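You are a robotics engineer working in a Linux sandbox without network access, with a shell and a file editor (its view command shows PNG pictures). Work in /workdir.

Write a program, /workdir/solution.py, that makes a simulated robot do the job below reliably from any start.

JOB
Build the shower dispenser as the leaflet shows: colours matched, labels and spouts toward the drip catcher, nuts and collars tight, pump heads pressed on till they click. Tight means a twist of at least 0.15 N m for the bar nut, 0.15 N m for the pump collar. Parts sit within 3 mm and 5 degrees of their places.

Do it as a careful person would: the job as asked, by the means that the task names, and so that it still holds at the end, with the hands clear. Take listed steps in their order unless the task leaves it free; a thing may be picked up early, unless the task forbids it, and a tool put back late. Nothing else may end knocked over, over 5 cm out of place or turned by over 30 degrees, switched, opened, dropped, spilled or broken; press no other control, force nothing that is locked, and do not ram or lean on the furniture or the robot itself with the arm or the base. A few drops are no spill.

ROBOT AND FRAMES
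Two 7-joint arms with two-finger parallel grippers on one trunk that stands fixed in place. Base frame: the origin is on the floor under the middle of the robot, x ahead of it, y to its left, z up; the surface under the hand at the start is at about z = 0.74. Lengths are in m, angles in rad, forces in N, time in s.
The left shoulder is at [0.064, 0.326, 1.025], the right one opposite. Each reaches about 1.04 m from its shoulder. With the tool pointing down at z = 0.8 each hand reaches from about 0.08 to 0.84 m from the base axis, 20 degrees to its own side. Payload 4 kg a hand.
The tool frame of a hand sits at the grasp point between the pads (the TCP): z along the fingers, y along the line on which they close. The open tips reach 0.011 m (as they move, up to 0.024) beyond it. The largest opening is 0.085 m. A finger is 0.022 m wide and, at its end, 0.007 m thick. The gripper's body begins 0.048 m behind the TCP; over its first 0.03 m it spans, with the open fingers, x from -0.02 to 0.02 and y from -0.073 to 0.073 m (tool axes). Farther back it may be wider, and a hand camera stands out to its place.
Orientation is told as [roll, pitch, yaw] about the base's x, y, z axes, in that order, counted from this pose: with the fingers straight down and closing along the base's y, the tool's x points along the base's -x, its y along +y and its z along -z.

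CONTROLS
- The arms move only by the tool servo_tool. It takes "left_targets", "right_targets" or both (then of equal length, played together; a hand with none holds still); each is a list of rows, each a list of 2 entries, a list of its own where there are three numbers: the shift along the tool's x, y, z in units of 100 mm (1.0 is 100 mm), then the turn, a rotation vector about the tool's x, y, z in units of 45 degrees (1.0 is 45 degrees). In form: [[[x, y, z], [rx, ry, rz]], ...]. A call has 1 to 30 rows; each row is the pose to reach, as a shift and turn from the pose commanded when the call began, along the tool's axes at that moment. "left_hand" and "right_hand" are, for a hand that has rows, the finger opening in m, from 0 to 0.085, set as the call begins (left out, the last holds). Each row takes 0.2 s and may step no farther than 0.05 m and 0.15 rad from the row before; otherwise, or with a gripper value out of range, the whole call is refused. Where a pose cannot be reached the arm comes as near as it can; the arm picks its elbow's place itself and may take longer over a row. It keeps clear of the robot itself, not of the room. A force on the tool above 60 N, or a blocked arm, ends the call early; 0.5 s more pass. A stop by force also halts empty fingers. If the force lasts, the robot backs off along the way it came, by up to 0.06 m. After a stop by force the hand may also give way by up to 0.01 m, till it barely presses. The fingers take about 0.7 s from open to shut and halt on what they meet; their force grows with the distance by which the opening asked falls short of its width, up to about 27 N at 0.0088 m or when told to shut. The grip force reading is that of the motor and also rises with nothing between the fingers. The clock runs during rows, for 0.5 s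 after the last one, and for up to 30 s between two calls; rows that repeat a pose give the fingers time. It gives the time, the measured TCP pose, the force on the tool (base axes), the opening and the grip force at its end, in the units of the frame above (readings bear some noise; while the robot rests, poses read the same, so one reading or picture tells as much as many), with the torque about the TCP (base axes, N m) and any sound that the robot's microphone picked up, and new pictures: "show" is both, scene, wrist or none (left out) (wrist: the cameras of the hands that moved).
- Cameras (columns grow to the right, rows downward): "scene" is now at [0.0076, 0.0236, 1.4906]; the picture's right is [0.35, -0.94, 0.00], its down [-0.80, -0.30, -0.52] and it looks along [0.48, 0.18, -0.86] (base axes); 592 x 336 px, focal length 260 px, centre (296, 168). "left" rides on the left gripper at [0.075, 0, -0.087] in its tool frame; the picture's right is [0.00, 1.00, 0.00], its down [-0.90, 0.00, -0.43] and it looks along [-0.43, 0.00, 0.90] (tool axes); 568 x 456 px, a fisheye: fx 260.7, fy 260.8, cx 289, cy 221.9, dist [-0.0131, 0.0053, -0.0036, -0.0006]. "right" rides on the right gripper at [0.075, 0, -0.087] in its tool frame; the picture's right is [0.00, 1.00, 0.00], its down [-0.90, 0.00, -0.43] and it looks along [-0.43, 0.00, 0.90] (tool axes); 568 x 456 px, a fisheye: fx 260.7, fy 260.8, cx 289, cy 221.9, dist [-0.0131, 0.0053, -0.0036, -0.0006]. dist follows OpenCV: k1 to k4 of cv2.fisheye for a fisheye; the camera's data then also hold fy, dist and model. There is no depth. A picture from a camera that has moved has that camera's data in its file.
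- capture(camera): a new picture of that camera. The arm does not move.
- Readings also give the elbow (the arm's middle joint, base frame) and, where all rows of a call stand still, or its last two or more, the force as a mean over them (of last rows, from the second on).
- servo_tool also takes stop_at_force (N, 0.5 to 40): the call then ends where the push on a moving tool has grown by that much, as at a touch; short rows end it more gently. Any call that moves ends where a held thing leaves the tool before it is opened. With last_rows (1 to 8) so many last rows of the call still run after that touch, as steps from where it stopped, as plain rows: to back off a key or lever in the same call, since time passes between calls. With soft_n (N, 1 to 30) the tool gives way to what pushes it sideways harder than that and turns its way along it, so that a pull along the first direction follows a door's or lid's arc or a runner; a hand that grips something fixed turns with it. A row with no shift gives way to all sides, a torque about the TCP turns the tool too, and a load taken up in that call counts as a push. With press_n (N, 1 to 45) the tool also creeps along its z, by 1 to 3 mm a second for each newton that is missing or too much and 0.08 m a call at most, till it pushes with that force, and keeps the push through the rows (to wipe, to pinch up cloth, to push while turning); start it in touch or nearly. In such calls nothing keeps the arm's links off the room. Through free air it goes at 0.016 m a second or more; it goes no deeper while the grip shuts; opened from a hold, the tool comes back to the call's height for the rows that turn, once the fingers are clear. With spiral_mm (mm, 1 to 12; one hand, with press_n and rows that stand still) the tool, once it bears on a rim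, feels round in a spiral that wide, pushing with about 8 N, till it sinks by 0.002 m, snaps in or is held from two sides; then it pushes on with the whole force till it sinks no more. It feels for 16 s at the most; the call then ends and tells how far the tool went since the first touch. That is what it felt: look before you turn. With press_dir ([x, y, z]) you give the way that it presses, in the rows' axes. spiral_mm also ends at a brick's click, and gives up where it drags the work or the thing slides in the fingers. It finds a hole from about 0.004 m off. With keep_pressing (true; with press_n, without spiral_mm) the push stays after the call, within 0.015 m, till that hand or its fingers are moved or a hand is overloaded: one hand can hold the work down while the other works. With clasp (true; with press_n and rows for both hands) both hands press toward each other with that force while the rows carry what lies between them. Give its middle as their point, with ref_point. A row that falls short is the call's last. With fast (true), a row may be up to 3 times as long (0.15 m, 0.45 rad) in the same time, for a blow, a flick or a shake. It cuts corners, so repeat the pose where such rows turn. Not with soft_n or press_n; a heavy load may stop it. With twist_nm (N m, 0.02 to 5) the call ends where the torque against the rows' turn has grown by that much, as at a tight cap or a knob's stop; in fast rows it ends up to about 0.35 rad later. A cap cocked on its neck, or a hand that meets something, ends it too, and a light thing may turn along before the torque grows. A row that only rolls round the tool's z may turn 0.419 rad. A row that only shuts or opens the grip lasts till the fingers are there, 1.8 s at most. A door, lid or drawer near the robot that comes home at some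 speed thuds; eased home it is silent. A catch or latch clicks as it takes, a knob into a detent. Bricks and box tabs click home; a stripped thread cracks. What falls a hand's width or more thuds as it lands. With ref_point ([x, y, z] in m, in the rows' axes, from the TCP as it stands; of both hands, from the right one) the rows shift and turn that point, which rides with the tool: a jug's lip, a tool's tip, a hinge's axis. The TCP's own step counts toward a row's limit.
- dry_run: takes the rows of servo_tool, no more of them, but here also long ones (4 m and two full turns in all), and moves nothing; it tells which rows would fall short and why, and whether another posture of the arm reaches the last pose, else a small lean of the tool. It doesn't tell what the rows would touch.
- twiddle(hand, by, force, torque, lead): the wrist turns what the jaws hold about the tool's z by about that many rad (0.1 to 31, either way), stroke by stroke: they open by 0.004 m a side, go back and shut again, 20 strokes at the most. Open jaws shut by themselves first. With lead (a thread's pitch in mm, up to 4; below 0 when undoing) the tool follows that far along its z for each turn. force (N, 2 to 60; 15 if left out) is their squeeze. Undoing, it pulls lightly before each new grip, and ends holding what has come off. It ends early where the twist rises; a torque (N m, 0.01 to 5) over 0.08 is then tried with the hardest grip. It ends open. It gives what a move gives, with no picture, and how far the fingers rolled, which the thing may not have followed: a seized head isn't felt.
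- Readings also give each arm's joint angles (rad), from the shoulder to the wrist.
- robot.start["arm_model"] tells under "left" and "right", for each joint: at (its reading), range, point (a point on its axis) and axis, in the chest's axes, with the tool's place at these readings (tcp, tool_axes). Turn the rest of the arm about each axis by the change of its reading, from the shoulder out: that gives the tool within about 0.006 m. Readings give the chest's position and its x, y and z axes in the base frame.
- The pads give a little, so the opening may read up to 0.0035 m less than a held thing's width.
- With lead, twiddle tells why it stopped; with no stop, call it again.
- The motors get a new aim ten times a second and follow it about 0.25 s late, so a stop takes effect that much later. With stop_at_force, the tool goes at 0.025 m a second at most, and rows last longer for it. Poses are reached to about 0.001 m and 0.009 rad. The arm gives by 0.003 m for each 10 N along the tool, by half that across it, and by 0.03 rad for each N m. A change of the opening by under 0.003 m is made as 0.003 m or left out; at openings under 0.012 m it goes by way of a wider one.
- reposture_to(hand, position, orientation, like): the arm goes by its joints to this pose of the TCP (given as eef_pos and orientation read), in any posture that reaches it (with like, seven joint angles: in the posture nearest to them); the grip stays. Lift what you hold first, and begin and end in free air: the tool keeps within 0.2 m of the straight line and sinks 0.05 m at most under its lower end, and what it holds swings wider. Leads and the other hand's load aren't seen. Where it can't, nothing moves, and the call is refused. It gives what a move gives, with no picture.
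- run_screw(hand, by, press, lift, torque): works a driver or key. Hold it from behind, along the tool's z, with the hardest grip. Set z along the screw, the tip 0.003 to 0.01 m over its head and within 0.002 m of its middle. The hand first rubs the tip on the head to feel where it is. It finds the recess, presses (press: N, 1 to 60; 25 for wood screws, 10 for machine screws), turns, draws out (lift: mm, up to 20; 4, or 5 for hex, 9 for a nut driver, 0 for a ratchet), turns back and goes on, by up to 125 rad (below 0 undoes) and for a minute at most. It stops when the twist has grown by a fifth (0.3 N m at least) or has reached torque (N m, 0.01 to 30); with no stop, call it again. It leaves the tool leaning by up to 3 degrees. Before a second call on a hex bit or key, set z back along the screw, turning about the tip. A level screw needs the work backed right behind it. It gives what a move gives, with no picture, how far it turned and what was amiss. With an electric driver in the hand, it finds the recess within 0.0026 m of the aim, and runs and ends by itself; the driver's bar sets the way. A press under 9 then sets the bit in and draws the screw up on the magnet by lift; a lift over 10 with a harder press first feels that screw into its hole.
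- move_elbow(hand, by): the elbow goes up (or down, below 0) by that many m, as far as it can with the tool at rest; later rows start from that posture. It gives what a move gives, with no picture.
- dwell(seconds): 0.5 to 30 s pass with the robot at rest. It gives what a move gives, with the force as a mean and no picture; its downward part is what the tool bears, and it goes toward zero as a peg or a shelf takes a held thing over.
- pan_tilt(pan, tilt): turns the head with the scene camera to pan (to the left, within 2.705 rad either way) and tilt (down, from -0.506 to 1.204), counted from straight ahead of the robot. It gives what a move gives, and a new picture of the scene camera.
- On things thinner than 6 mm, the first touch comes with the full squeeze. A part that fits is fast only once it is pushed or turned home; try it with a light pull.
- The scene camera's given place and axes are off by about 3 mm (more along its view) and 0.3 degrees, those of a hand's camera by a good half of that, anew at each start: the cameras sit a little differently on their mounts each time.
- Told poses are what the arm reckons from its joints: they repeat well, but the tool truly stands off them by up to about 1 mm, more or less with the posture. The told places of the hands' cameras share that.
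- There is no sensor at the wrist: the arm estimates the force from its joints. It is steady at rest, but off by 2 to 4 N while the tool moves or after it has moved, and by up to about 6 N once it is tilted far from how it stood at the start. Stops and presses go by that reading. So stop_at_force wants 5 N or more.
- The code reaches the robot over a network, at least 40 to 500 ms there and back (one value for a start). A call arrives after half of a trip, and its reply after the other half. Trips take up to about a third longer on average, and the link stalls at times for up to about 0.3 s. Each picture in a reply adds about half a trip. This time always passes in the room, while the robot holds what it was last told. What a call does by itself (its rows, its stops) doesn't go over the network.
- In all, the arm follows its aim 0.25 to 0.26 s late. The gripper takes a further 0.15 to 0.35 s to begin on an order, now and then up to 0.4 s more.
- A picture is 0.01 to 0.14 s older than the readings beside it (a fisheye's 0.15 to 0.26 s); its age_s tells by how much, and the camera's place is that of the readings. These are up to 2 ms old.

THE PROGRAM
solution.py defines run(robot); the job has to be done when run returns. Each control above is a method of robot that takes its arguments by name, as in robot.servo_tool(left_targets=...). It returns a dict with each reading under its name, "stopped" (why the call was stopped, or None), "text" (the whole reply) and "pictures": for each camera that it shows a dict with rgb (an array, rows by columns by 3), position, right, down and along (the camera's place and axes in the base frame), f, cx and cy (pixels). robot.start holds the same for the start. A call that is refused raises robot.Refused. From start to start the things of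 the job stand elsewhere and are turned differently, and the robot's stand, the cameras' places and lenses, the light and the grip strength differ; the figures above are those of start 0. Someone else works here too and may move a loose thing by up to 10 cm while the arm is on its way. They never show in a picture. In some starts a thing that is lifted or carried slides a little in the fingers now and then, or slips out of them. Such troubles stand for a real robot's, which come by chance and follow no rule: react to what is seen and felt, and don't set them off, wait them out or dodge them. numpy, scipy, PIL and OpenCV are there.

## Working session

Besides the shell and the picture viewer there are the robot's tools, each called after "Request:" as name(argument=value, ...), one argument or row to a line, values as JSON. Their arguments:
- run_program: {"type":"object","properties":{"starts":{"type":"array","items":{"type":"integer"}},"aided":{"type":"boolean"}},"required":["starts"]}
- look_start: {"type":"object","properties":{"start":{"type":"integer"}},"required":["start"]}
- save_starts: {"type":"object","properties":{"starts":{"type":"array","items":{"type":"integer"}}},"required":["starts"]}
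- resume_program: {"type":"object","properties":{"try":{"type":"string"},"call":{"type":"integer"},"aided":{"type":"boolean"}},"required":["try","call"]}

Start 0 reads:
t: 0.0
left_eef_pos: [0.4578, 0.2925, 1.1007]
left_orientation: [-0.003, -0.002, 0.0]
left_ft_force: [0.0, 0.0, 0.0]
left_torque: [0.0, 0.0, 0.0]
left_grip_width: 0.0851
left_gripper_force: 0.1
left_joint angles: [2.293, -0.641, 1.478, 1.478, 0.642, 1.696, 2.402]
left_elbow: [0.231, 0.5071, 1.366]
right_eef_pos: [0.4513, -0.0874, 1.092]
right_orientation: [0.002, -0.002, 0.002]
right_ft_force: [0.0, 0.0, 0.0]
right_torque: [0.0, 0.0, 0.0]
right_grip_width: 0.0851
right_gripper_force: 0.0
right_joint angles: [0.328, 0.379, -0.351, 1.264, 0.127, 1.518, 2.482]
right_elbow: [0.2071, -0.2859, 1.4161]
chest position: [0.0001, -0.0, 1.0249]
chest axes: [[1.0, 0.0, 0.0], [0.0, 1.0, 0.0], [0.0, 0.0, 1.0]]
head pan, tilt: [0.354, 1.03]
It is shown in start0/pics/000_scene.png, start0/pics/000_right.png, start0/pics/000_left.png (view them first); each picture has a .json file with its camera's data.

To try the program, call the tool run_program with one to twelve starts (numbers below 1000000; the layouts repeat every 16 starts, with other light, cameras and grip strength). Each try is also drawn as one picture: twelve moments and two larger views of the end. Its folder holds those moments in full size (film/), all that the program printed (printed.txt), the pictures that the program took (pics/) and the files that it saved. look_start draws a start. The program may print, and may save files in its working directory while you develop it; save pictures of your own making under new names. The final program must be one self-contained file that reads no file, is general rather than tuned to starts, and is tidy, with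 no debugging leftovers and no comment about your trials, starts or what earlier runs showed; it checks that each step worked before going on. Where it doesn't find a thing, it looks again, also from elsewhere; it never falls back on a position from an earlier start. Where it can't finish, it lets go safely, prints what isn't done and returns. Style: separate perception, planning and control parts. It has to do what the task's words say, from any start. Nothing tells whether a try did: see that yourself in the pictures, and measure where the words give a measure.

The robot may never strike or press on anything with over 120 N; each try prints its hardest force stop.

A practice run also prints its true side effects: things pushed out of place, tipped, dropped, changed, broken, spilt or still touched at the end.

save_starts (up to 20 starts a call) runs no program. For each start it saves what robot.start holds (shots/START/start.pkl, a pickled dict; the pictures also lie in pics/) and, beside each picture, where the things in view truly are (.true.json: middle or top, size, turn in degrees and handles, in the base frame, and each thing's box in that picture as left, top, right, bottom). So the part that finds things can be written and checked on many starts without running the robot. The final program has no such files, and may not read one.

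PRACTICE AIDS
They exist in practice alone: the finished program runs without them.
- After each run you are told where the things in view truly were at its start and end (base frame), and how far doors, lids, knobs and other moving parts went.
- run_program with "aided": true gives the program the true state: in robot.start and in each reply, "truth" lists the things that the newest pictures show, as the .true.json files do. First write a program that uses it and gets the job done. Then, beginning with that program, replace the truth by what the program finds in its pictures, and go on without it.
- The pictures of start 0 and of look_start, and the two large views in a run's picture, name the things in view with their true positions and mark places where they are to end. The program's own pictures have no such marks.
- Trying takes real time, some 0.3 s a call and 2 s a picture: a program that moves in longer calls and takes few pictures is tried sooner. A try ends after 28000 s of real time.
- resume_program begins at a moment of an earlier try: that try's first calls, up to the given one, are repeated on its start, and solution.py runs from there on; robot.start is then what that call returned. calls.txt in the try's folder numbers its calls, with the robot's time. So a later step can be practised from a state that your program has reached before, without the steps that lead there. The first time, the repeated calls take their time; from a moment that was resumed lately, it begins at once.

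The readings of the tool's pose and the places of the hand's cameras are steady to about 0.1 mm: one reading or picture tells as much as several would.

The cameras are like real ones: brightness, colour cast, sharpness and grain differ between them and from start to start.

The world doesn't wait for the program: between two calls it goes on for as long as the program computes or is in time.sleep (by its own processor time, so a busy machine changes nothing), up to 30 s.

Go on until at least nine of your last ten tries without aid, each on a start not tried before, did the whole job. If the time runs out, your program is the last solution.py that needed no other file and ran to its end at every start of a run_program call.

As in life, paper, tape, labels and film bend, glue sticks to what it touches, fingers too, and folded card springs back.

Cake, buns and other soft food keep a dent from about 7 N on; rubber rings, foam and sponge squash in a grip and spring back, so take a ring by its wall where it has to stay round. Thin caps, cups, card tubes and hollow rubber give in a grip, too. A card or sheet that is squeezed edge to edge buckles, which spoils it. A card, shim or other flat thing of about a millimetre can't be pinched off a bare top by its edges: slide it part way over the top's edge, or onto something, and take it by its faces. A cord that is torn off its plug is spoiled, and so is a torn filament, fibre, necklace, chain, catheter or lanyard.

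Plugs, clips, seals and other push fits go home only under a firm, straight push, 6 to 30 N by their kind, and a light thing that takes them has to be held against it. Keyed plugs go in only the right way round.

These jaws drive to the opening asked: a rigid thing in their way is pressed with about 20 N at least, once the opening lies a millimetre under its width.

```bash
cd /workdir; ls -laR . | head -60; cat start0/pics/*.json; nproc; free -g; python3 -V; pip list 2>/dev/null
```

```text
.:
total 16
drwxr-xr-x  4 agent agent 4096 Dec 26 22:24 .
drwxr-xr-x 22 root  root  4096 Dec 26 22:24 ..
drwxr-xr-x  2 agent agent 4096 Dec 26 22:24 pics
drwxr-xr-x  3 agent agent 4096 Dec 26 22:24 start0

./pics:
total 8
drwxr-xr-x 2 agent agent 4096 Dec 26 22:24 .
drwxr-xr-x 4 agent agent 4096 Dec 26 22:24 ..

./start0:
total 12
drwxr-xr-x 3 agent agent 4096 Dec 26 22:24 .
drwxr-xr-x 4 agent agent 4096 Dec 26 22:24 ..
drwxr-xr-x 2 agent agent 4096 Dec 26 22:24 pics

./start0/pics:
total 1216
drwxr-xr-x 2 agent agent   4096 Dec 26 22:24 .
drwxr-xr-x 3 agent agent   4096 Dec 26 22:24 ..
-rw-r--r-- 1 agent agent    273 Jan  1  1970 000_left.json
-rw-r--r-- 1 agent agent 411746 Jan  1  1970 000_left.png
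-rw-r--r-- 1 agent agent    274 Jan  1  1970 000_right.json
-rw-r--r-- 1 agent agent 445893 Jan  1  1970 000_right.png
-rw-r--r-- 1 agent agent    198 Jan  1  1970 000_scene.json
-rw-r--r-- 1 agent agent 360715 Jan  1  1970 000_scene.png
{"position": [0.3827, 0.2938, 1.1874], "right": [0.0006, 1.0, -0.0033], "down": [0.9016, 0.001, 0.4327], "along": [0.4327, -0.0032, -0.9016], "f": 260.7, "cx": 289.0, "cy": 221.9, "fy": 260.8, "dist": [-0.0131, 0.0053, -0.0036, -0.0006], "model": "fisheye", "age_s": 0.218}{"position": [0.3762, -0.0873, 1.1788], "right": [-0.0016, 1.0, 0.0015], "down": [0.9018, 0.0008, 0.4323], "along": [0.4323, 0.0021, -0.9018], "f": 260.7, "cx": 289.0, "cy": 221.9, "fy": 260.8, "dist": [-0.0131, 0.0053, -0.0036, -0.0006], "model": "fisheye", "age_s": 0.188}{"position": [0.0076, 0.0236, 1.4906], "right": [0.3475, -0.9377, 0.0], "down": [-0.8035, -0.2978, -0.5155], "along": [0.4834, 0.1791, -0.8569], "f": 259.5, "cx": 296.0, "cy": 168.0, "age_s": 0.045}2
               total        used        free      shared  buff/cache   available
Mem:               3           0           3           0           0           3
Swap:              0           0           0
Python 3.13.15
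```

View /workdir/start0/pics/000_scene.png

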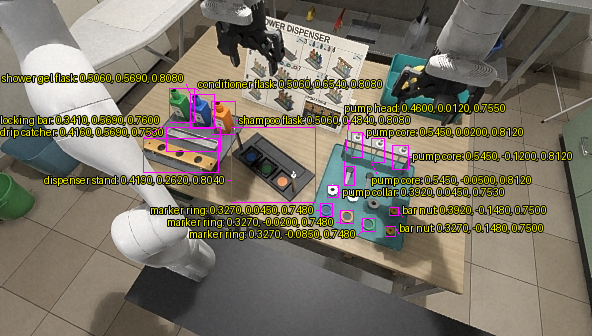

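View /workdir/start0/pics/000_right.png

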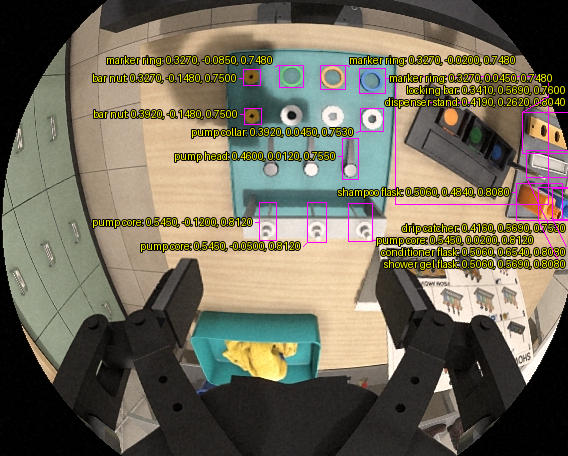

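View /workdir/start0/pics/000_left.png

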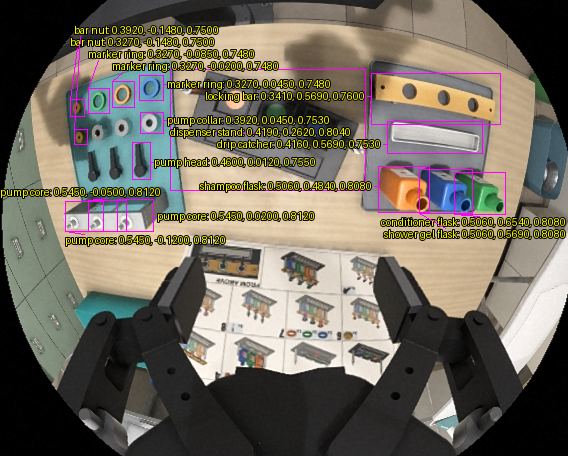

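Request:
save_starts(
  starts=[0,1,2,3,4,5,6,7,8,9,10,11,12,13,14,15],
)

```text
shots/0: start.pkl, pics/000_scene.true.json, pics/000_right.true.json, pics/000_left.true.json
shots/1: start.pkl, pics/000_scene.true.json, pics/000_right.true.json, pics/000_left.true.json
shots/2: start.pkl, pics/000_scene.true.json, pics/000_right.true.json, pics/000_left.true.json
shots/3: start.pkl, pics/000_scene.true.json, pics/000_right.true.json, pics/000_left.true.json
shots/4: start.pkl, pics/000_scene.true.json, pics/000_right.true.json, pics/000_left.true.json
shots/5: start.pkl, pics/000_scene.true.json, pics/000_right.true.json, pics/000_left.true.json
shots/6: start.pkl, pics/000_scene.true.json, pics/000_right.true.json, pics/000_left.true.json
shots/7: start.pkl, pics/000_scene.true.json, pics/000_right.true.json, pics/000_left.true.json
shots/8: start.pkl, pics/000_scene.true.json, pics/000_right.true.json, pics/000_left.true.json
shots/9: start.pkl, pics/000_scene.true.json, pics/000_right.true.json, pics/000_left.true.json
shots/10: start.pkl, pics/000_scene.true.json, pics/000_right.true.json, pics/000_left.true.json
shots/11: start.pkl, pics/000_scene.true.json, pics/000_right.true.json, pics/000_left.true.json
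shots/12: start.pkl, pics/000_scene.true.json, pics/000_right.true.json, pics/000_left.true.json
shots/13: start.pkl, pics/000_scene.true.json, pics/000_right.true.json, pics/000_left.true.json
shots/14: start.pkl, pics/000_scene.true.json, pics/000_right.true.json, pics/000_left.true.json
shots/15: start.pkl, pics/000_scene.true.json, pics/000_right.true.json, pics/000_left.true.json
```

Request:
look_start(
  start=1,
)

```text
t: 0.0
left_eef_pos: [0.4284, 0.3351, 1.0717]
left_orientation: [0.0, -0.002, 0.004]
left_ft_force: [0.0, 0.0, 0.0]
left_torque: [0.0, 0.0, 0.0]
left_grip_width: 0.0851
left_gripper_force: 0.0
left_joint angles: [-0.963, 0.648, -1.67, 1.593, 0.646, 1.613, 2.438]
left_elbow: [0.191, 0.5419, 1.3642]
right_eef_pos: [0.4507, -0.092, 1.1178]
right_orientation: [0.0, 0.0, 0.0]
right_ft_force: [0.0, 0.0, 0.0]
right_torque: [0.0, 0.0, 0.0]
right_grip_width: 0.0851
right_gripper_force: 0.1
right_joint angles: [0.323, 0.372, -0.354, 1.192, 0.127, 1.599, 2.491]
right_elbow: [0.2049, -0.2879, 1.4179]
chest position: [-0.0001, 0.0001, 1.0248]
chest axes: [[1.0, 0.0004, 0.0], [-0.0004, 1.0, 0.0], [0.0, 0.0, 1.0]]
head pan, tilt: [0.606, 0.935]
pictures: runs/002_start1/pics/000_scene.png, runs/002_start1/pics/000_right.png, runs/002_start1/pics/000_left.png
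```

```bash
cd /workdir; ls -R shots/0; for f in shots/0/pics/*.true.json; do echo $f; cat $f; echo; done; python3 -c "
import pickle
d=pickle.load(open('shots/0/start.pkl','rb'))
for k,v in d.items():
    if k=='pictures': print({c:{kk:(vv if kk!='rgb' else vv.shape) for kk,vv in p.items()} for c,p in v.items()})
    else: print(k,repr(v))
"; python3 -c "
import numpy, scipy, cv2, PIL; print(numpy.__version__, scipy.__version__, cv2.__version__, PIL.__version__)"
```

```text
shots/0:
pics
start.pkl

shots/0/pics:
000_left.json
000_left.png
000_left.true.json
000_right.json
000_right.png
000_right.true.json
000_scene.json
000_scene.png
000_scene.true.json
shots/0/pics/000_left.true.json
{"time_s": 0.0, "things": [{"name": "dispenser stand", "centre": [0.419, 0.262, 0.804], "size": [0.274, 0.126, 0.129], "yaw": 69.0, "tilt": 0, "foot_top_z": [0.74, 0.869], "box": [170, 69, 365, 190]}, {"name": "drip catcher", "centre": [0.416, 0.569, 0.753], "size": [0.2, 0.034, 0.018], "yaw": -90.0, "tilt": 0, "foot_top_z": [0.744, 0.762], "box": [387, 121, 482, 153]}, {"name": "locking bar", "centre": [0.341, 0.569, 0.76], "size": [0.268, 0.044, 0.008], "yaw": -90.0, "tilt": 0, "foot_top_z": [0.756, 0.764], "box": [371, 73, 500, 124]}, {"name": "shampoo flask", "centre": [0.506, 0.484, 0.808], "size": [0.05, 0.05, 0.128], "yaw": -90.0, "tilt": 0, "foot_top_z": [0.744, 0.872], "box": [378, 166, 429, 212]}, {"name": "marker ring", "centre": [0.327, -0.02, 0.748], "size": [0.036, 0.036, 0.008], "yaw": -90.0, "tilt": 0, "foot_top_z": [0.744, 0.752], "box": [112, 81, 134, 107]}, {"name": "pump core", "centre": [0.545, 0.02, 0.812], "size": [0.025, 0.025, 0.129], "yaw": -90.0, "tilt": 0, "foot_top_z": [0.748, 0.877], "box": [117, 199, 153, 231]}, {"name": "conditioner flask", "centre": [0.506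, 0.654, 0.808], "size": [0.05, 0.05, 0.128], "yaw": -90.0, "tilt": 0, "foot_top_z": [0.744, 0.872], "box": [454, 172, 505, 214]}, {"name": "marker ring", "centre": [0.327, -0.085, 0.748], "size": [0.036, 0.036, 0.008], "yaw": -90.0, "tilt": 0, "foot_top_z": [0.744, 0.752], "box": [88, 88, 109, 113]}, {"name": "pump core", "centre": [0.545, -0.05, 0.812], "size": [0.025, 0.025, 0.129], "yaw": -90.0, "tilt": 0, "foot_top_z": [0.748, 0.877], "box": [88, 200, 126, 231]}, {"name": "shower gel flask", "centre": [0.506, 0.569, 0.808], "size": [0.05, 0.05, 0.128], "yaw": -90.0, "tilt": 0, "foot_top_z": [0.744, 0.872], "box": [419, 169, 472, 213]}, {"name": "marker ring", "centre": [0.327, 0.045, 0.748], "size": [0.036, 0.036, 0.008], "yaw": -90.0, "tilt": 0, "foot_top_z": [0.744, 0.752], "box": [139, 75, 163, 100]}, {"name": "pump core", "centre": [0.545, -0.12, 0.812], "size": [0.025, 0.025, 0.129], "yaw": -90.0, "tilt": 0, "foot_top_z": [0.748, 0.877], "box": [65, 201, 103, 231]}, {"name": "bar nut", "centre": [0.327, -0.148, 0.75], "size": [0.023, 0.023, 0.013], "yaw": -90.0, "tilt": 0, "foot_top_z": [0.744, 0.757], "box": [70, 99, 84, 116]}, {"name": "bar nut", "centre": [0.392, -0.148, 0.75], "size": [0.023, 0.023, 0.013], "yaw": -90.0, "tilt": 0, "foot_top_z": [0.744, 0.757], "box": [74, 129, 87, 144]}, {"name": "pump collar", "centre": [0.392, 0.045, 0.753], "size": [0.032, 0.032, 0.018], "yaw": -90.0, "tilt": 0, "foot_top_z": [0.744, 0.762], "box": [140, 112, 163, 133]}, {"name": "pump head", "centre": [0.46, 0.012, 0.755], "size": [0.025, 0.064, 0.024], "yaw": -90.0, "tilt": 3, "foot_top_z": [0.742, 0.769], "box": [132, 142, 150, 179]}]}
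shots/0/pics/000_right.true.json
{"time_s": 0.0, "things": [{"name": "dispenser stand", "centre": [0.419, 0.262, 0.804], "size": [0.274, 0.126, 0.129], "yaw": 69.0, "tilt": 0, "foot_top_z": [0.74, 0.869], "box": [395, 76, 548, 204]}, {"name": "drip catcher", "centre": [0.416, 0.569, 0.753], "size": [0.2, 0.034, 0.018], "yaw": -90.0, "tilt": 0, "foot_top_z": [0.744, 0.762], "box": [526, 150, 569, 177]}, {"name": "locking bar", "centre": [0.341, 0.569, 0.76], "size": [0.268, 0.044, 0.008], "yaw": -90.0, "tilt": 0, "foot_top_z": [0.756, 0.764], "box": [522, 112, 574, 153]}, {"name": "shampoo flask", "centre": [0.506, 0.484, 0.808], "size": [0.05, 0.05, 0.128], "yaw": -90.0, "tilt": 0, "foot_top_z": [0.744, 0.872], "box": [516, 183, 562, 220]}, {"name": "marker ring", "centre": [0.327, -0.02, 0.748], "size": [0.036, 0.036, 0.008], "yaw": -90.0, "tilt": 0, "foot_top_z": [0.744, 0.752], "box": [320, 65, 345, 89]}, {"name": "pump core", "centre": [0.545, 0.02, 0.812], "size": [0.025, 0.025, 0.129], "yaw": -90.0, "tilt": 0, "foot_top_z": [0.748, 0.877], "box": [348, 203, 372, 241]}, {"name": "conditioner flask", "centre": [0.506, 0.654, 0.808], "size": [0.05, 0.05, 0.128], "yaw": -90.0, "tilt": 0, "foot_top_z": [0.744, 0.872], "box": [552, 188, 580, 219]}, {"name": "marker ring", "centre": [0.327, -0.085, 0.748], "size": [0.036, 0.036, 0.008], "yaw": -90.0, "tilt": 0, "foot_top_z": [0.744, 0.752], "box": [279, 65, 303, 87]}, {"name": "pump core", "centre": [0.545, -0.05, 0.812], "size": [0.025, 0.025, 0.129], "yaw": -90.0, "tilt": 0, "foot_top_z": [0.748, 0.877], "box": [307, 202, 326, 242]}, {"name": "shower gel flask", "centre": [0.506, 0.569, 0.808], "size": [0.05, 0.05, 0.128], "yaw": -90.0, "tilt": 0, "foot_top_z": [0.744, 0.872], "box": [538, 187, 576, 220]}, {"name": "marker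 ring", "centre": [0.327, 0.045, 0.748], "size": [0.036, 0.036, 0.008], "yaw": -90.0, "tilt": 0, "foot_top_z": [0.744, 0.752], "box": [359, 68, 385, 93]}, {"name": "pump core", "centre": [0.545, -0.12, 0.812], "size": [0.025, 0.025, 0.129], "yaw": -90.0, "tilt": 0, "foot_top_z": [0.748, 0.877], "box": [259, 202, 276, 240]}, {"name": "bar nut", "centre": [0.327, -0.148, 0.75], "size": [0.023, 0.023, 0.013], "yaw": -90.0, "tilt": 0, "foot_top_z": [0.744, 0.757], "box": [243, 69, 260, 85]}, {"name": "bar nut", "centre": [0.392, -0.148, 0.75], "size": [0.023, 0.023, 0.013], "yaw": -90.0, "tilt": 0, "foot_top_z": [0.744, 0.757], "box": [244, 108, 261, 124]}, {"name": "pump collar", "centre": [0.392, 0.045, 0.753], "size": [0.032, 0.032, 0.018], "yaw": -90.0, "tilt": 0, "foot_top_z": [0.744, 0.762], "box": [360, 108, 383, 131]}, {"name": "pump head", "centre": [0.46, 0.012, 0.755], "size": [0.025, 0.064, 0.024], "yaw": -90.0, "tilt": 3, "foot_top_z": [0.742, 0.769], "box": [342, 138, 358, 179]}]}
shots/0/pics/000_scene.true.json
{"time_s": 0.0, "things": [{"name": "dispenser stand", "centre": [0.419, 0.262, 0.804], "size": [0.274, 0.126, 0.129], "yaw": 69.0, "tilt": 0, "foot_top_z": [0.74, 0.869], "box": [231, 127, 315, 202]}, {"name": "drip catcher", "centre": [0.416, 0.569, 0.753], "size": [0.2, 0.034, 0.018], "yaw": -90.0, "tilt": 0, "foot_top_z": [0.744, 0.762], "box": [166, 127, 220, 151]}, {"name": "locking bar", "centre": [0.341, 0.569, 0.76], "size": [0.268, 0.044, 0.008], "yaw": -90.0, "tilt": 0, "foot_top_z": [0.756, 0.764], "box": [143, 138, 218, 172]}, {"name": "shampoo flask", "centre": [0.506, 0.484, 0.808], "size": [0.05, 0.05, 0.128], "yaw": -90.0, "tilt": 0, "foot_top_z": [0.744, 0.872], "box": [211, 101, 235, 134]}, {"name": "marker ring", "centre": [0.327, -0.02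, 0.748], "size": [0.036, 0.036, 0.008], "yaw": -90.0, "tilt": 0, "foot_top_z": [0.744, 0.752], "box": [340, 210, 353, 223]}, {"name": "pump core", "centre": [0.545, 0.02, 0.812], "size": [0.025, 0.025, 0.129], "yaw": -90.0, "tilt": 0, "foot_top_z": [0.748, 0.877], "box": [351, 132, 362, 157]}, {"name": "conditioner flask", "centre": [0.506, 0.654, 0.808], "size": [0.05, 0.05, 0.128], "yaw": -90.0, "tilt": 0, "foot_top_z": [0.744, 0.872], "box": [169, 88, 194, 122]}, {"name": "marker ring", "centre": [0.327, -0.085, 0.748], "size": [0.036, 0.036, 0.008], "yaw": -90.0, "tilt": 0, "foot_top_z": [0.744, 0.752], "box": [362, 218, 375, 231]}, {"name": "pump core", "centre": [0.545, -0.05, 0.812], "size": [0.025, 0.025, 0.129], "yaw": -90.0, "tilt": 0, "foot_top_z": [0.748, 0.877], "box": [371, 138, 384, 162]}, {"name": "shower gel flask", "centre": [0.506, 0.569, 0.808], "size": [0.05, 0.05, 0.128], "yaw": -90.0, "tilt": 0, "foot_top_z": [0.744, 0.872], "box": [190, 94, 214, 128]}, {"name": "marker ring", "centre": [0.327, 0.045, 0.748], "size": [0.036, 0.036, 0.008], "yaw": -90.0, "tilt": 0, "foot_top_z": [0.744, 0.752], "box": [320, 203, 332, 216]}, {"name": "pump core", "centre": [0.545, -0.12, 0.812], "size": [0.025, 0.025, 0.129], "yaw": -90.0, "tilt": 0, "foot_top_z": [0.748, 0.877], "box": [392, 145, 408, 169]}, {"name": "bar nut", "centre": [0.327, -0.148, 0.75], "size": [0.023, 0.023, 0.013], "yaw": -90.0, "tilt": 0, "foot_top_z": [0.744, 0.757], "box": [385, 226, 395, 236]}, {"name": "bar nut", "centre": [0.392, -0.148, 0.75], "size": [0.023, 0.023, 0.013], "yaw": -90.0, "tilt": 0, "foot_top_z": [0.744, 0.757], "box": [389, 207, 398, 215]}, {"name": "pump collar", "centre": [0.392, 0.045, 0.753], "size": [0.032, 0.032, 0.018], "yaw": -90.0, "tilt": 0, "foot_top_z":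 [0.744, 0.762], "box": [327, 185, 338, 197]}, {"name": "pump head", "centre": [0.46, 0.012, 0.755], "size": [0.025, 0.064, 0.024], "yaw": -90.0, "tilt": 3, "foot_top_z": [0.742, 0.769], "box": [344, 166, 354, 185]}]}
stopped None
text 't: 0.0\nleft_eef_pos: [0.4578, 0.2925, 1.1007]\nleft_orientation: [-0.003, -0.002, 0.0]\nleft_ft_force: [0.0, 0.0, 0.0]\nleft_torque: [0.0, 0.0, 0.0]\nleft_grip_width: 0.0851\nleft_gripper_force: 0.1\nleft_joint angles: [2.293, -0.641, 1.478, 1.478, 0.642, 1.696, 2.402]\nleft_elbow: [0.231, 0.5071, 1.366]\nright_eef_pos: [0.4513, -0.0874, 1.092]\nright_orientation: [0.002, -0.002, 0.002]\nright_ft_force: [0.0, 0.0, 0.0]\nright_torque: [0.0, 0.0, 0.0]\nright_grip_width: 0.0851\nright_gripper_force: 0.0\nright_joint angles: [0.328, 0.379, -0.351, 1.264, 0.127, 1.518, 2.482]\nright_elbow: [0.2071, -0.2859, 1.4161]\nchest position: [0.0001, -0.0, 1.0249]\nchest axes: [[1.0, 0.0, 0.0], [0.0, 1.0, 0.0], [0.0, 0.0, 1.0]]\nhead pan, tilt: [0.354, 1.03]'
t 0.0
left_eef_pos [0.4578, 0.2925, 1.1007]
left_orientation [-0.003, -0.002, 0.0]
left_ft_force [0.0, 0.0, 0.0]
left_torque [0.0, 0.0, 0.0]
left_grip_width 0.0851
left_gripper_force 0.1
left_joint angles [2.293, -0.641, 1.478, 1.478, 0.642, 1.696, 2.402]
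left_elbow [0.231, 0.5071, 1.366]
right_eef_pos [0.4513, -0.0874, 1.092]
right_orientation [0.002, -0.002, 0.002]
right_ft_force [0.0, 0.0, 0.0]
right_torque [0.0, 0.0, 0.0]
right_grip_width 0.0851
right_gripper_force 0.0
right_joint angles [0.328, 0.379, -0.351, 1.264, 0.127, 1.518, 2.482]
right_elbow [0.2071, -0.2859, 1.4161]
chest position [0.0001, -0.0, 1.0249]
chest axes [[1.0, 0.0, 0.0], [0.0, 1.0, 0.0], [0.0, 0.0, 1.0]]
head pan, tilt [0.354, 1.03]
{'scene': {'position': array([0.0076, 0.0236, 1.4906]), 'right': array([ 0.3475, -0.9377,  0.    ]), 'down': array([-0.8035, -0.2978, -0.5155]), 'along': array([ 0.4834,  0.1791, -0.8569]), 'f': 259.5, 'cx': 296.0, 'cy': 168.0, 'age_s': 0.045, 'rgb': (336, 592, 3)}, 'right': {'position': array([ 0.3762, -0.0873,  1.1788]), 'right': array([-0.0016,  1.    ,  0.0015]), 'down': array([9.018e-01, 8.000e-04, 4.323e-01]), 'along': array([ 0.4323,  0.0021, -0.9018]), 'f': 260.7, 'cx': 289.0, 'cy': 221.9, 'fy': 260.8, 'dist': array([-0.0131,  0.0053, -0.0036, -0.0006]), 'model': 'fisheye', 'age_s': 0.188, 'rgb': (456, 568, 3)}, 'left': {'position': array([0.3827, 0.2938, 1.1874]), 'right': array([ 6.0e-04,  1.0e+00, -3.3e-03]), 'down': array([0.9016, 0.001 , 0.4327]), 'along': array([ 0.4327, -0.0032, -0.9016]), 'f': 260.7, 'cx': 289.0, 'cy': 221.9, 'fy': 260.8, 'dist': array([-0.0131,  0.0053, -0.0036, -0.0006]), 'model': 'fisheye', 'age_s': 0.218, 'rgb': (456, 568, 3)}}
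arm_model {'left': {'at': [2.29266, -0.64001, 1.47864, 1.47882, 0.64211, 1.69611, 2.40087], 'range': [[-3.05433, 3.05433], [-2.19911, 2.19911], [-3.05433, 3.05433], [0.03491, 2.53073], [-3.05433, 3.05433], [-2.04204, 2.04204], [-3.05433, 3.05433]], 'point': [[0.06, 0.33, -0.1284], [0.064, 0.3264, 0.0], [0.1519, 0.4165, 0.1687], [0.2311, 0.5074, 0.3413], [0.3798, 0.3645, 0.3718], [0.4572, 0.2935, 0.3854], [0.4574, 0.2928, 0.218]], 'axis': [[0.0, 0.0, -1.0], [0.7505, -0.6609, 0.0], [0.3947, 0.4482, 0.8021], [0.5969, 0.5386, -0.5947], [0.7319, -0.6692, 0.1284], [0.6749, 0.7379, -0.001], [0.0019, -0.0031, -1.0]], 'slides': [False, False, False, False, False, False, False], 'tcp': [0.4577, 0.2924, 0.0759], 'tool_axes': [[-1.0, 0.0002, -0.0019], [0.0002, 1.0, -0.0031], [0.0019, -0.0031, -1.0]]}, 'right': {'at': [0.32742, 0.37909, -0.35064, 1.26344, 0.12706, 1.51861, 2.48221], 'range': [[-3.05433, 3.05433], [-2.19911, 2.19911], [-3.05433, 3.05433], [0.03491, 2.53073], [-3.05433, 3.05433], [-2.04204, 2.04204], [-3.05433, 3.05433]], 'point': [[0.06, -0.33, -0.1284], [0.0617, -0.3351, 0.0], [0.1375, -0.3161, 0.1954], [0.2074, -0.286, 0.3917], [0.3678, -0.1531, 0.382], [0.4512, -0.088, 0.3767], [0.4513, -0.0876, 0.2093]], 'axis': [[0.0, 0.0, 1.0], [-0.3216, 0.9469, 0.0], [-0.3504, -0.119, -0.929], [-0.6042, 0.7866, 0.1271], [-0.7881, -0.6135, 0.0502], [-0.6143, 0.7891, 0.0006], [-0.0012, -0.0016, 1.0]], 'slides': [False, False, False, False, False, False, False], 'tcp': [0.4514, -0.0874, 0.0672], 'tool_axes': [[-1.0, -0.0021, -0.0012], [-0.0021, 1.0, 0.0016], [0.0012, 0.0016, -1.0]]}}
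2.3.5 1.16.1 4.12.0 12.3.0
```

View /workdir/runs/002_start1/pics/000_scene.png

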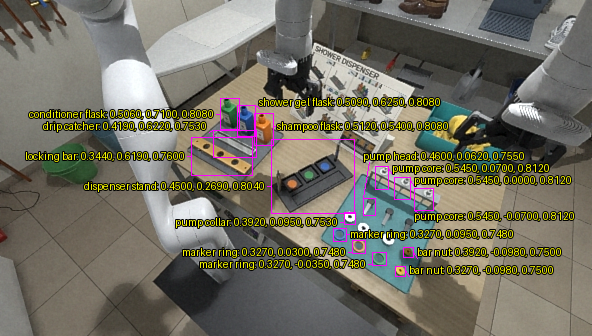

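```bash
cd /workdir; cat > tab.py <<'E'
import json,glob,pickle
for s in range(16):
    seen={}
    for c in ['scene','left','right']:
        for t in json.load(open(f'shots/{s}/pics/000_{c}.true.json'))['things']:
            seen[(t['name'],tuple(t['centre']))]=t
    d=pickle.load(open(f'shots/{s}/start.pkl','rb'))
    print('START',s,d['left_eef_pos'],d['right_eef_pos'],d['head pan, tilt'],d['left_joint angles'],d['right_joint angles'])
    print('   ','; '.join(f"{k[0]} {k[1][0]:.3f},{k[1][1]:.3f} {seen[k]['yaw']:.0f}" for k in sorted(seen)), seen[sorted(seen)[0]]['foot_top_z'])
E
python3 tab.py
python3 -c "
from PIL import Image
for c,w,h in [('scene',592,336),('left',568,456)]:
  for k in range(2):
    M=Image.new('RGB',(w*3,h*3))
    for i in range(8):
        M.paste(Image.open(f'shots/{k*8+i}/pics/000_{c}.png'),((i%3)*w,(i//3)*h))
    M.save(f'/tmp/m_{c}{k}.png')
"
```

```text
START 0 [0.4578, 0.2925, 1.1007] [0.4513, -0.0874, 1.092] [0.354, 1.03] [2.293, -0.641, 1.478, 1.478, 0.642, 1.696, 2.402] [0.328, 0.379, -0.351, 1.264, 0.127, 1.518, 2.482]
    bar nut 0.327,-0.148 -90; bar nut 0.392,-0.148 -90; conditioner flask 0.506,0.654 -90; dispenser stand 0.419,0.262 69; drip catcher 0.416,0.569 -90; locking bar 0.341,0.569 -90; marker ring 0.327,-0.085 -90; marker ring 0.327,-0.020 -90; marker ring 0.327,0.045 -90; pump collar 0.392,0.045 -90; pump core 0.545,-0.120 -90; pump core 0.545,-0.050 -90; pump core 0.545,0.020 -90; pump head 0.460,0.012 -90; shampoo flask 0.506,0.484 -90; shower gel flask 0.506,0.569 -90 [0.744, 0.757]
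START 1 [0.4284, 0.3351, 1.0717] [0.4507, -0.092, 1.1178] [0.606, 0.935] [-0.963, 0.648, -1.67, 1.593, 0.646, 1.613, 2.438] [0.323, 0.372, -0.354, 1.192, 0.127, 1.599, 2.491]
    bar nut 0.327,-0.098 -90; bar nut 0.392,-0.098 -90; conditioner flask 0.506,0.710 -88; dispenser stand 0.450,0.269 -23; drip catcher 0.419,0.622 -88; locking bar 0.344,0.619 -88; marker ring 0.327,-0.035 -90; marker ring 0.327,0.030 -90; marker ring 0.327,0.095 -90; pump collar 0.392,0.095 -90; pump core 0.545,-0.070 -90; pump core 0.545,0.000 -90; pump core 0.545,0.070 -90; pump head 0.460,0.062 -90; shampoo flask 0.512,0.540 -88; shower gel flask 0.509,0.625 -88 [0.744, 0.757]
START 2 [0.5398, 0.0626, 1.1008] [0.4393, -0.32, 1.1224] [0.154, 0.979] [0.358, 0.625, -0.356, 0.841, 0.208, 1.703, 2.517] [-0.876, 0.456, -1.426, 1.417, 0.452, 1.646, 2.646]
    bar nut 0.377,-0.298 -90; bar nut 0.442,-0.298 -90; conditioner flask 0.555,0.505 -90; dispenser stand 0.507,0.106 -101; drip catcher 0.465,0.420 -90; locking bar 0.390,0.420 -90; marker ring 0.377,-0.235 -90; marker ring 0.377,-0.170 -90; marker ring 0.377,-0.105 -90; pump collar 0.442,-0.105 -90; pump core 0.595,-0.270 -90; pump core 0.595,-0.200 -90; pump core 0.595,-0.130 -90; pump head 0.510,-0.138 -90; shampoo flask 0.555,0.335 -90; shower gel flask 0.555,0.420 -90 [0.744, 0.757]
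START 3 [0.4894, 0.2367, 1.038] [0.5008, -0.2102, 1.0392] [0.312, 0.995] [-0.229, 0.396, -0.649, 1.475, 0.239, 1.347, 2.707] [-0.36, 0.571, -1.072, 1.405, 0.497, 1.456, 2.442]
    bar nut 0.336,-0.184 -90; bar nut 0.401,-0.184 -90; conditioner flask 0.505,0.605 -90; dispenser stand 0.449,0.211 44; drip catcher 0.407,0.554 92; locking bar 0.340,0.520 -90; marker ring 0.336,-0.121 -90; marker ring 0.336,-0.056 -90; marker ring 0.336,0.009 -90; pump collar 0.401,0.009 -90; pump core 0.554,-0.155 -90; pump core 0.554,-0.085 -90; pump core 0.554,-0.015 -90; pump head 0.469,-0.024 -90; shampoo flask 0.505,0.435 -90; shower gel flask 0.505,0.520 -90 [0.744, 0.757]
START 4 [0.4074, 0.213, 1.1327] [0.4884, -0.2401, 1.0436] [0.412, 0.956] [-0.108, 0.155, -0.52, 1.433, 0.077, 1.573, 2.737] [-0.428, 0.489, -1.005, 1.461, 0.414, 1.415, 2.553]
    bar nut 0.335,-0.190 -87; bar nut 0.400,-0.187 -87; conditioner flask 0.505,0.605 -90; dispenser stand 0.461,0.215 -91; drip catcher 0.415,0.520 -90; locking bar 0.340,0.520 -90; marker ring 0.325,0.003 -87; marker ring 0.328,-0.062 -87; marker ring 0.332,-0.127 -87; pump collar 0.390,0.006 -87; pump core 0.544,-0.011 -87; pump core 0.548,-0.081 -87; pump core 0.551,-0.151 -87; pump head 0.459,-0.023 -87; shampoo flask 0.505,0.435 -90; shower gel flask 0.505,0.520 -90 [0.744, 0.757]
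START 5 [0.437, 0.1433, 1.0452] [0.4561, -0.2949, 1.0676] [0.161, 0.988] [-0.07, 0.368, -0.754, 1.513, 0.255, 1.36, 2.436] [-0.773, 0.567, -1.435, 1.52, 0.56, 1.541, 2.485]
    bar nut 0.377,-0.248 -90; bar nut 0.442,-0.248 -90; conditioner flask 0.558,0.541 -90; dispenser stand 0.463,0.141 -153; drip catcher 0.468,0.455 -90; locking bar 0.393,0.455 -90; marker ring 0.377,-0.185 -90; marker ring 0.377,-0.120 -90; marker ring 0.377,-0.055 -90; pump collar 0.442,-0.055 -90; pump core 0.595,-0.220 -90; pump core 0.595,-0.150 -90; pump core 0.595,-0.080 -90; pump head 0.510,-0.088 -90; shampoo flask 0.559,0.371 -90; shower gel flask 0.558,0.456 -90 [0.744, 0.757]
START 6 [0.4752, 0.2644, 1.0249] [0.5021, -0.2086, 1.0504] [0.29, 1.138] [-0.632, 0.63, -1.349, 1.557, 0.618, 1.45, 2.389] [-0.311, 0.529, -0.976, 1.372, 0.435, 1.464, 2.498]
    bar nut 0.383,-0.200 -87; bar nut 0.448,-0.197 -87; conditioner flask 0.551,0.633 -86; dispenser stand 0.484,0.226 11; drip catcher 0.468,0.542 -86; locking bar 0.393,0.537 -86; marker ring 0.372,-0.008 -87; marker ring 0.376,-0.073 -87; marker ring 0.380,-0.138 -87; pump collar 0.437,-0.004 -87; pump core 0.591,-0.020 -87; pump core 0.595,-0.090 -87; pump core 0.599,-0.160 -87; pump head 0.506,-0.033 -87; shampoo flask 0.563,0.464 -86; shower gel flask 0.557,0.549 -86 [0.744, 0.757]
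START 7 [0.4341, 0.3265, 1.0595] [0.5378, -0.0776, 1.0249] [0.677, 1.005] [-0.744, 0.286, -0.977, 1.614, 0.243, 1.37, 2.876] [0.215, 0.634, -0.538, 1.121, 0.309, 1.464, 2.443]
    bar nut 0.327,-0.098 -90; bar nut 0.392,-0.098 -90; conditioner flask 0.513,0.738 -89; dispenser stand 0.436,0.308 -92; drip catcher 0.425,0.651 -89; locking bar 0.350,0.649 -89; marker ring 0.327,-0.035 -90; marker ring 0.327,0.030 -90; marker ring 0.327,0.095 -90; pump collar 0.392,0.095 -90; pump core 0.545,-0.070 -90; pump core 0.545,0.000 -90; pump core 0.545,0.070 -90; pump head 0.460,0.062 -90; shampoo flask 0.516,0.568 -89; shower gel flask 0.515,0.653 -89 [0.744, 0.757]
START 8 [0.4346, 0.1504, 1.0685] [0.3961, -0.2338, 1.1009] [0.508, 0.983] [-0.016, 0.318, -0.641, 1.473, 0.19, 1.415, 2.51] [-0.766, 0.478, -1.597, 1.564, 0.478, 1.59, 2.316]
    bar nut 0.279,-0.240 -91; bar nut 0.344,-0.241 -91; conditioner flask 0.456,0.556 -89; dispenser stand 0.394,0.202 -169; drip catcher 0.368,0.470 -89; locking bar 0.293,0.469 -89; marker ring 0.280,-0.177 -91; marker ring 0.281,-0.112 -91; marker ring 0.282,-0.047 -91; pump collar 0.347,-0.048 -91; pump core 0.497,-0.216 -91; pump core 0.498,-0.146 -91; pump core 0.500,-0.076 -91; pump head 0.414,-0.082 -91; shampoo flask 0.459,0.386 -89; shower gel flask 0.458,0.471 -89 [0.744, 0.757]
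START 9 [0.4615, 0.2876, 1.0878] [0.4393, -0.1343, 1.0828] [0.531, 1.021] [-0.703, 0.485, -1.293, 1.447, 0.464, 1.553, 2.576] [0.077, 0.33, -0.569, 1.398, 0.175, 1.468, 2.499]
    bar nut 0.327,-0.148 -90; bar nut 0.392,-0.148 -90; conditioner flask 0.505,0.655 -90; dispenser stand 0.448,0.266 -128; drip catcher 0.415,0.570 -90; locking bar 0.340,0.570 -90; marker ring 0.327,-0.085 -90; marker ring 0.327,-0.020 -90; marker ring 0.327,0.045 -90; pump collar 0.392,0.045 -90; pump core 0.545,-0.120 -90; pump core 0.545,-0.050 -90; pump core 0.545,0.020 -90; pump head 0.460,0.012 -90; shampoo flask 0.505,0.485 -90; shower gel flask 0.505,0.570 -90 [0.744, 0.757]
START 10 [0.4376, 0.1412, 1.0756] [0.5002, -0.2138, 1.0396] [0.347, 1.035] [0.073, 0.314, -0.543, 1.435, 0.161, 1.436, 2.525] [-0.257, 0.478, -0.819, 1.412, 0.347, 1.4, 2.578]
    bar nut 0.327,-0.198 -90; bar nut 0.392,-0.198 -90; conditioner flask 0.505,0.605 -90; dispenser stand 0.451,0.217 -20; drip catcher 0.415,0.520 -90; locking bar 0.340,0.520 -90; marker ring 0.327,-0.135 -90; marker ring 0.327,-0.070 -90; marker ring 0.327,-0.005 -90; pump collar 0.392,-0.005 -90; pump core 0.545,-0.170 -90; pump core 0.545,-0.100 -90; pump core 0.545,-0.030 -90; pump head 0.460,-0.038 -90; shampoo flask 0.505,0.435 -90; shower gel flask 0.505,0.520 -90 [0.744, 0.757]
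START 11 [0.5059, 0.2988, 1.0488] [0.429, -0.1651, 1.0941] [0.464, 0.918] [-0.653, 0.691, -1.381, 1.41, 0.677, 1.574, 2.47] [-0.141, 0.302, -0.771, 1.435, 0.209, 1.489, 2.519]
    bar nut 0.427,-0.148 -90; bar nut 0.492,-0.148 -90; conditioner flask 0.602,0.650 -87; dispenser stand 0.547,0.277 12; drip catcher 0.516,0.584 -83; locking bar 0.442,0.557 -87; marker ring 0.427,-0.085 -90; marker ring 0.427,-0.020 -90; marker ring 0.427,0.045 -90; pump collar 0.492,0.045 -90; pump core 0.645,-0.120 -90; pump core 0.645,-0.050 -90; pump core 0.645,0.020 -90; pump head 0.560,0.012 -90; shampoo flask 0.610,0.480 -87; shower gel flask 0.606,0.565 -87 [0.744, 0.757]
START 12 [0.5036, 0.2031, 1.0344] [0.4102, -0.2085, 1.1013] [0.443, 1.054] [-0.126, 0.452, -0.63, 1.405, 0.265, 1.37, 2.632] [-0.578, 0.358, -1.281, 1.506, 0.344, 1.531, 2.442]
    bar nut 0.329,-0.182 -93; bar nut 0.394,-0.185 -93; conditioner flask 0.509,0.633 -90; dispenser stand 0.500,0.219 83; drip catcher 0.419,0.548 -90; locking bar 0.344,0.548 -90; marker ring 0.332,-0.119 -93; marker ring 0.335,-0.054 -93; marker ring 0.338,0.011 -93; pump collar 0.403,0.008 -93; pump core 0.548,-0.164 -93; pump core 0.551,-0.094 -93; pump core 0.555,-0.024 -93; pump head 0.469,-0.028 -93; shampoo flask 0.509,0.463 -90; shower gel flask 0.509,0.548 -90 [0.744, 0.757]
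START 13 [0.4947, 0.2244, 1.0531] [0.425, -0.1762, 1.1196] [0.386, 0.962] [-0.112, 0.386, -0.52, 1.41, 0.19, 1.396, 2.731] [-0.045, 0.241, -0.585, 1.388, 0.131, 1.552, 2.611]
    bar nut 0.327,-0.198 -90; bar nut 0.392,-0.198 -90; conditioner flask 0.505,0.605 -90; dispenser stand 0.453,0.206 87; drip catcher 0.415,0.520 -90; locking bar 0.340,0.520 -90; marker ring 0.327,-0.135 -90; marker ring 0.327,-0.070 -90; marker ring 0.327,-0.005 -90; pump collar 0.392,-0.005 -90; pump core 0.545,-0.170 -90; pump core 0.545,-0.100 -90; pump core 0.545,-0.030 -90; pump head 0.460,-0.038 -90; shampoo flask 0.505,0.435 -90; shower gel flask 0.505,0.520 -90 [0.744, 0.757]
START 14 [0.449, 0.306, 1.1026] [0.4429, -0.1235, 1.061] [0.37, 1.18] [-0.801, 0.682, -1.682, 1.443, 0.689, 1.742, 2.365] [0.052, 0.37, -0.644, 1.431, 0.223, 1.414, 2.443]
    bar nut 0.278,-0.140 -92; bar nut 0.343,-0.143 -92; conditioner flask 0.458,0.658 -87; dispenser stand 0.349,0.260 -47; drip catcher 0.372,0.569 -87; locking bar 0.297,0.566 -87; marker ring 0.280,-0.078 -92; marker ring 0.282,-0.013 -92; marker ring 0.285,0.052 -92; pump collar 0.350,0.050 -92; pump core 0.497,-0.120 -92; pump core 0.499,-0.050 -92; pump core 0.502,0.020 -92; pump head 0.416,0.015 -92; shampoo flask 0.466,0.488 -87; shower gel flask 0.462,0.573 -87 [0.744, 0.757]
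START 15 [0.4763, 0.2615, 1.0543] [0.4921, -0.2318, 1.0466] [0.316, 0.949] [-0.143, 0.307, -0.417, 1.494, 0.126, 1.367, 2.857] [-0.407, 0.506, -1.018, 1.435, 0.429, 1.435, 2.529]
    bar nut 0.422,-0.185 -94; bar nut 0.487,-0.190 -94; conditioner flask 0.601,0.630 -87; dispenser stand 0.516,0.221 -165; drip catcher 0.515,0.541 -87; locking bar 0.440,0.537 -87; marker ring 0.426,-0.122 -94; marker ring 0.431,-0.058 -94; marker ring 0.436,0.007 -94; pump collar 0.500,0.003 -94; pump core 0.641,-0.173 -94; pump core 0.646,-0.103 -94; pump core 0.651,-0.033 -94; pump head 0.566,-0.035 -94; shampoo flask 0.609,0.460 -87; shower gel flask 0.605,0.545 -87 [0.744, 0.757]
```

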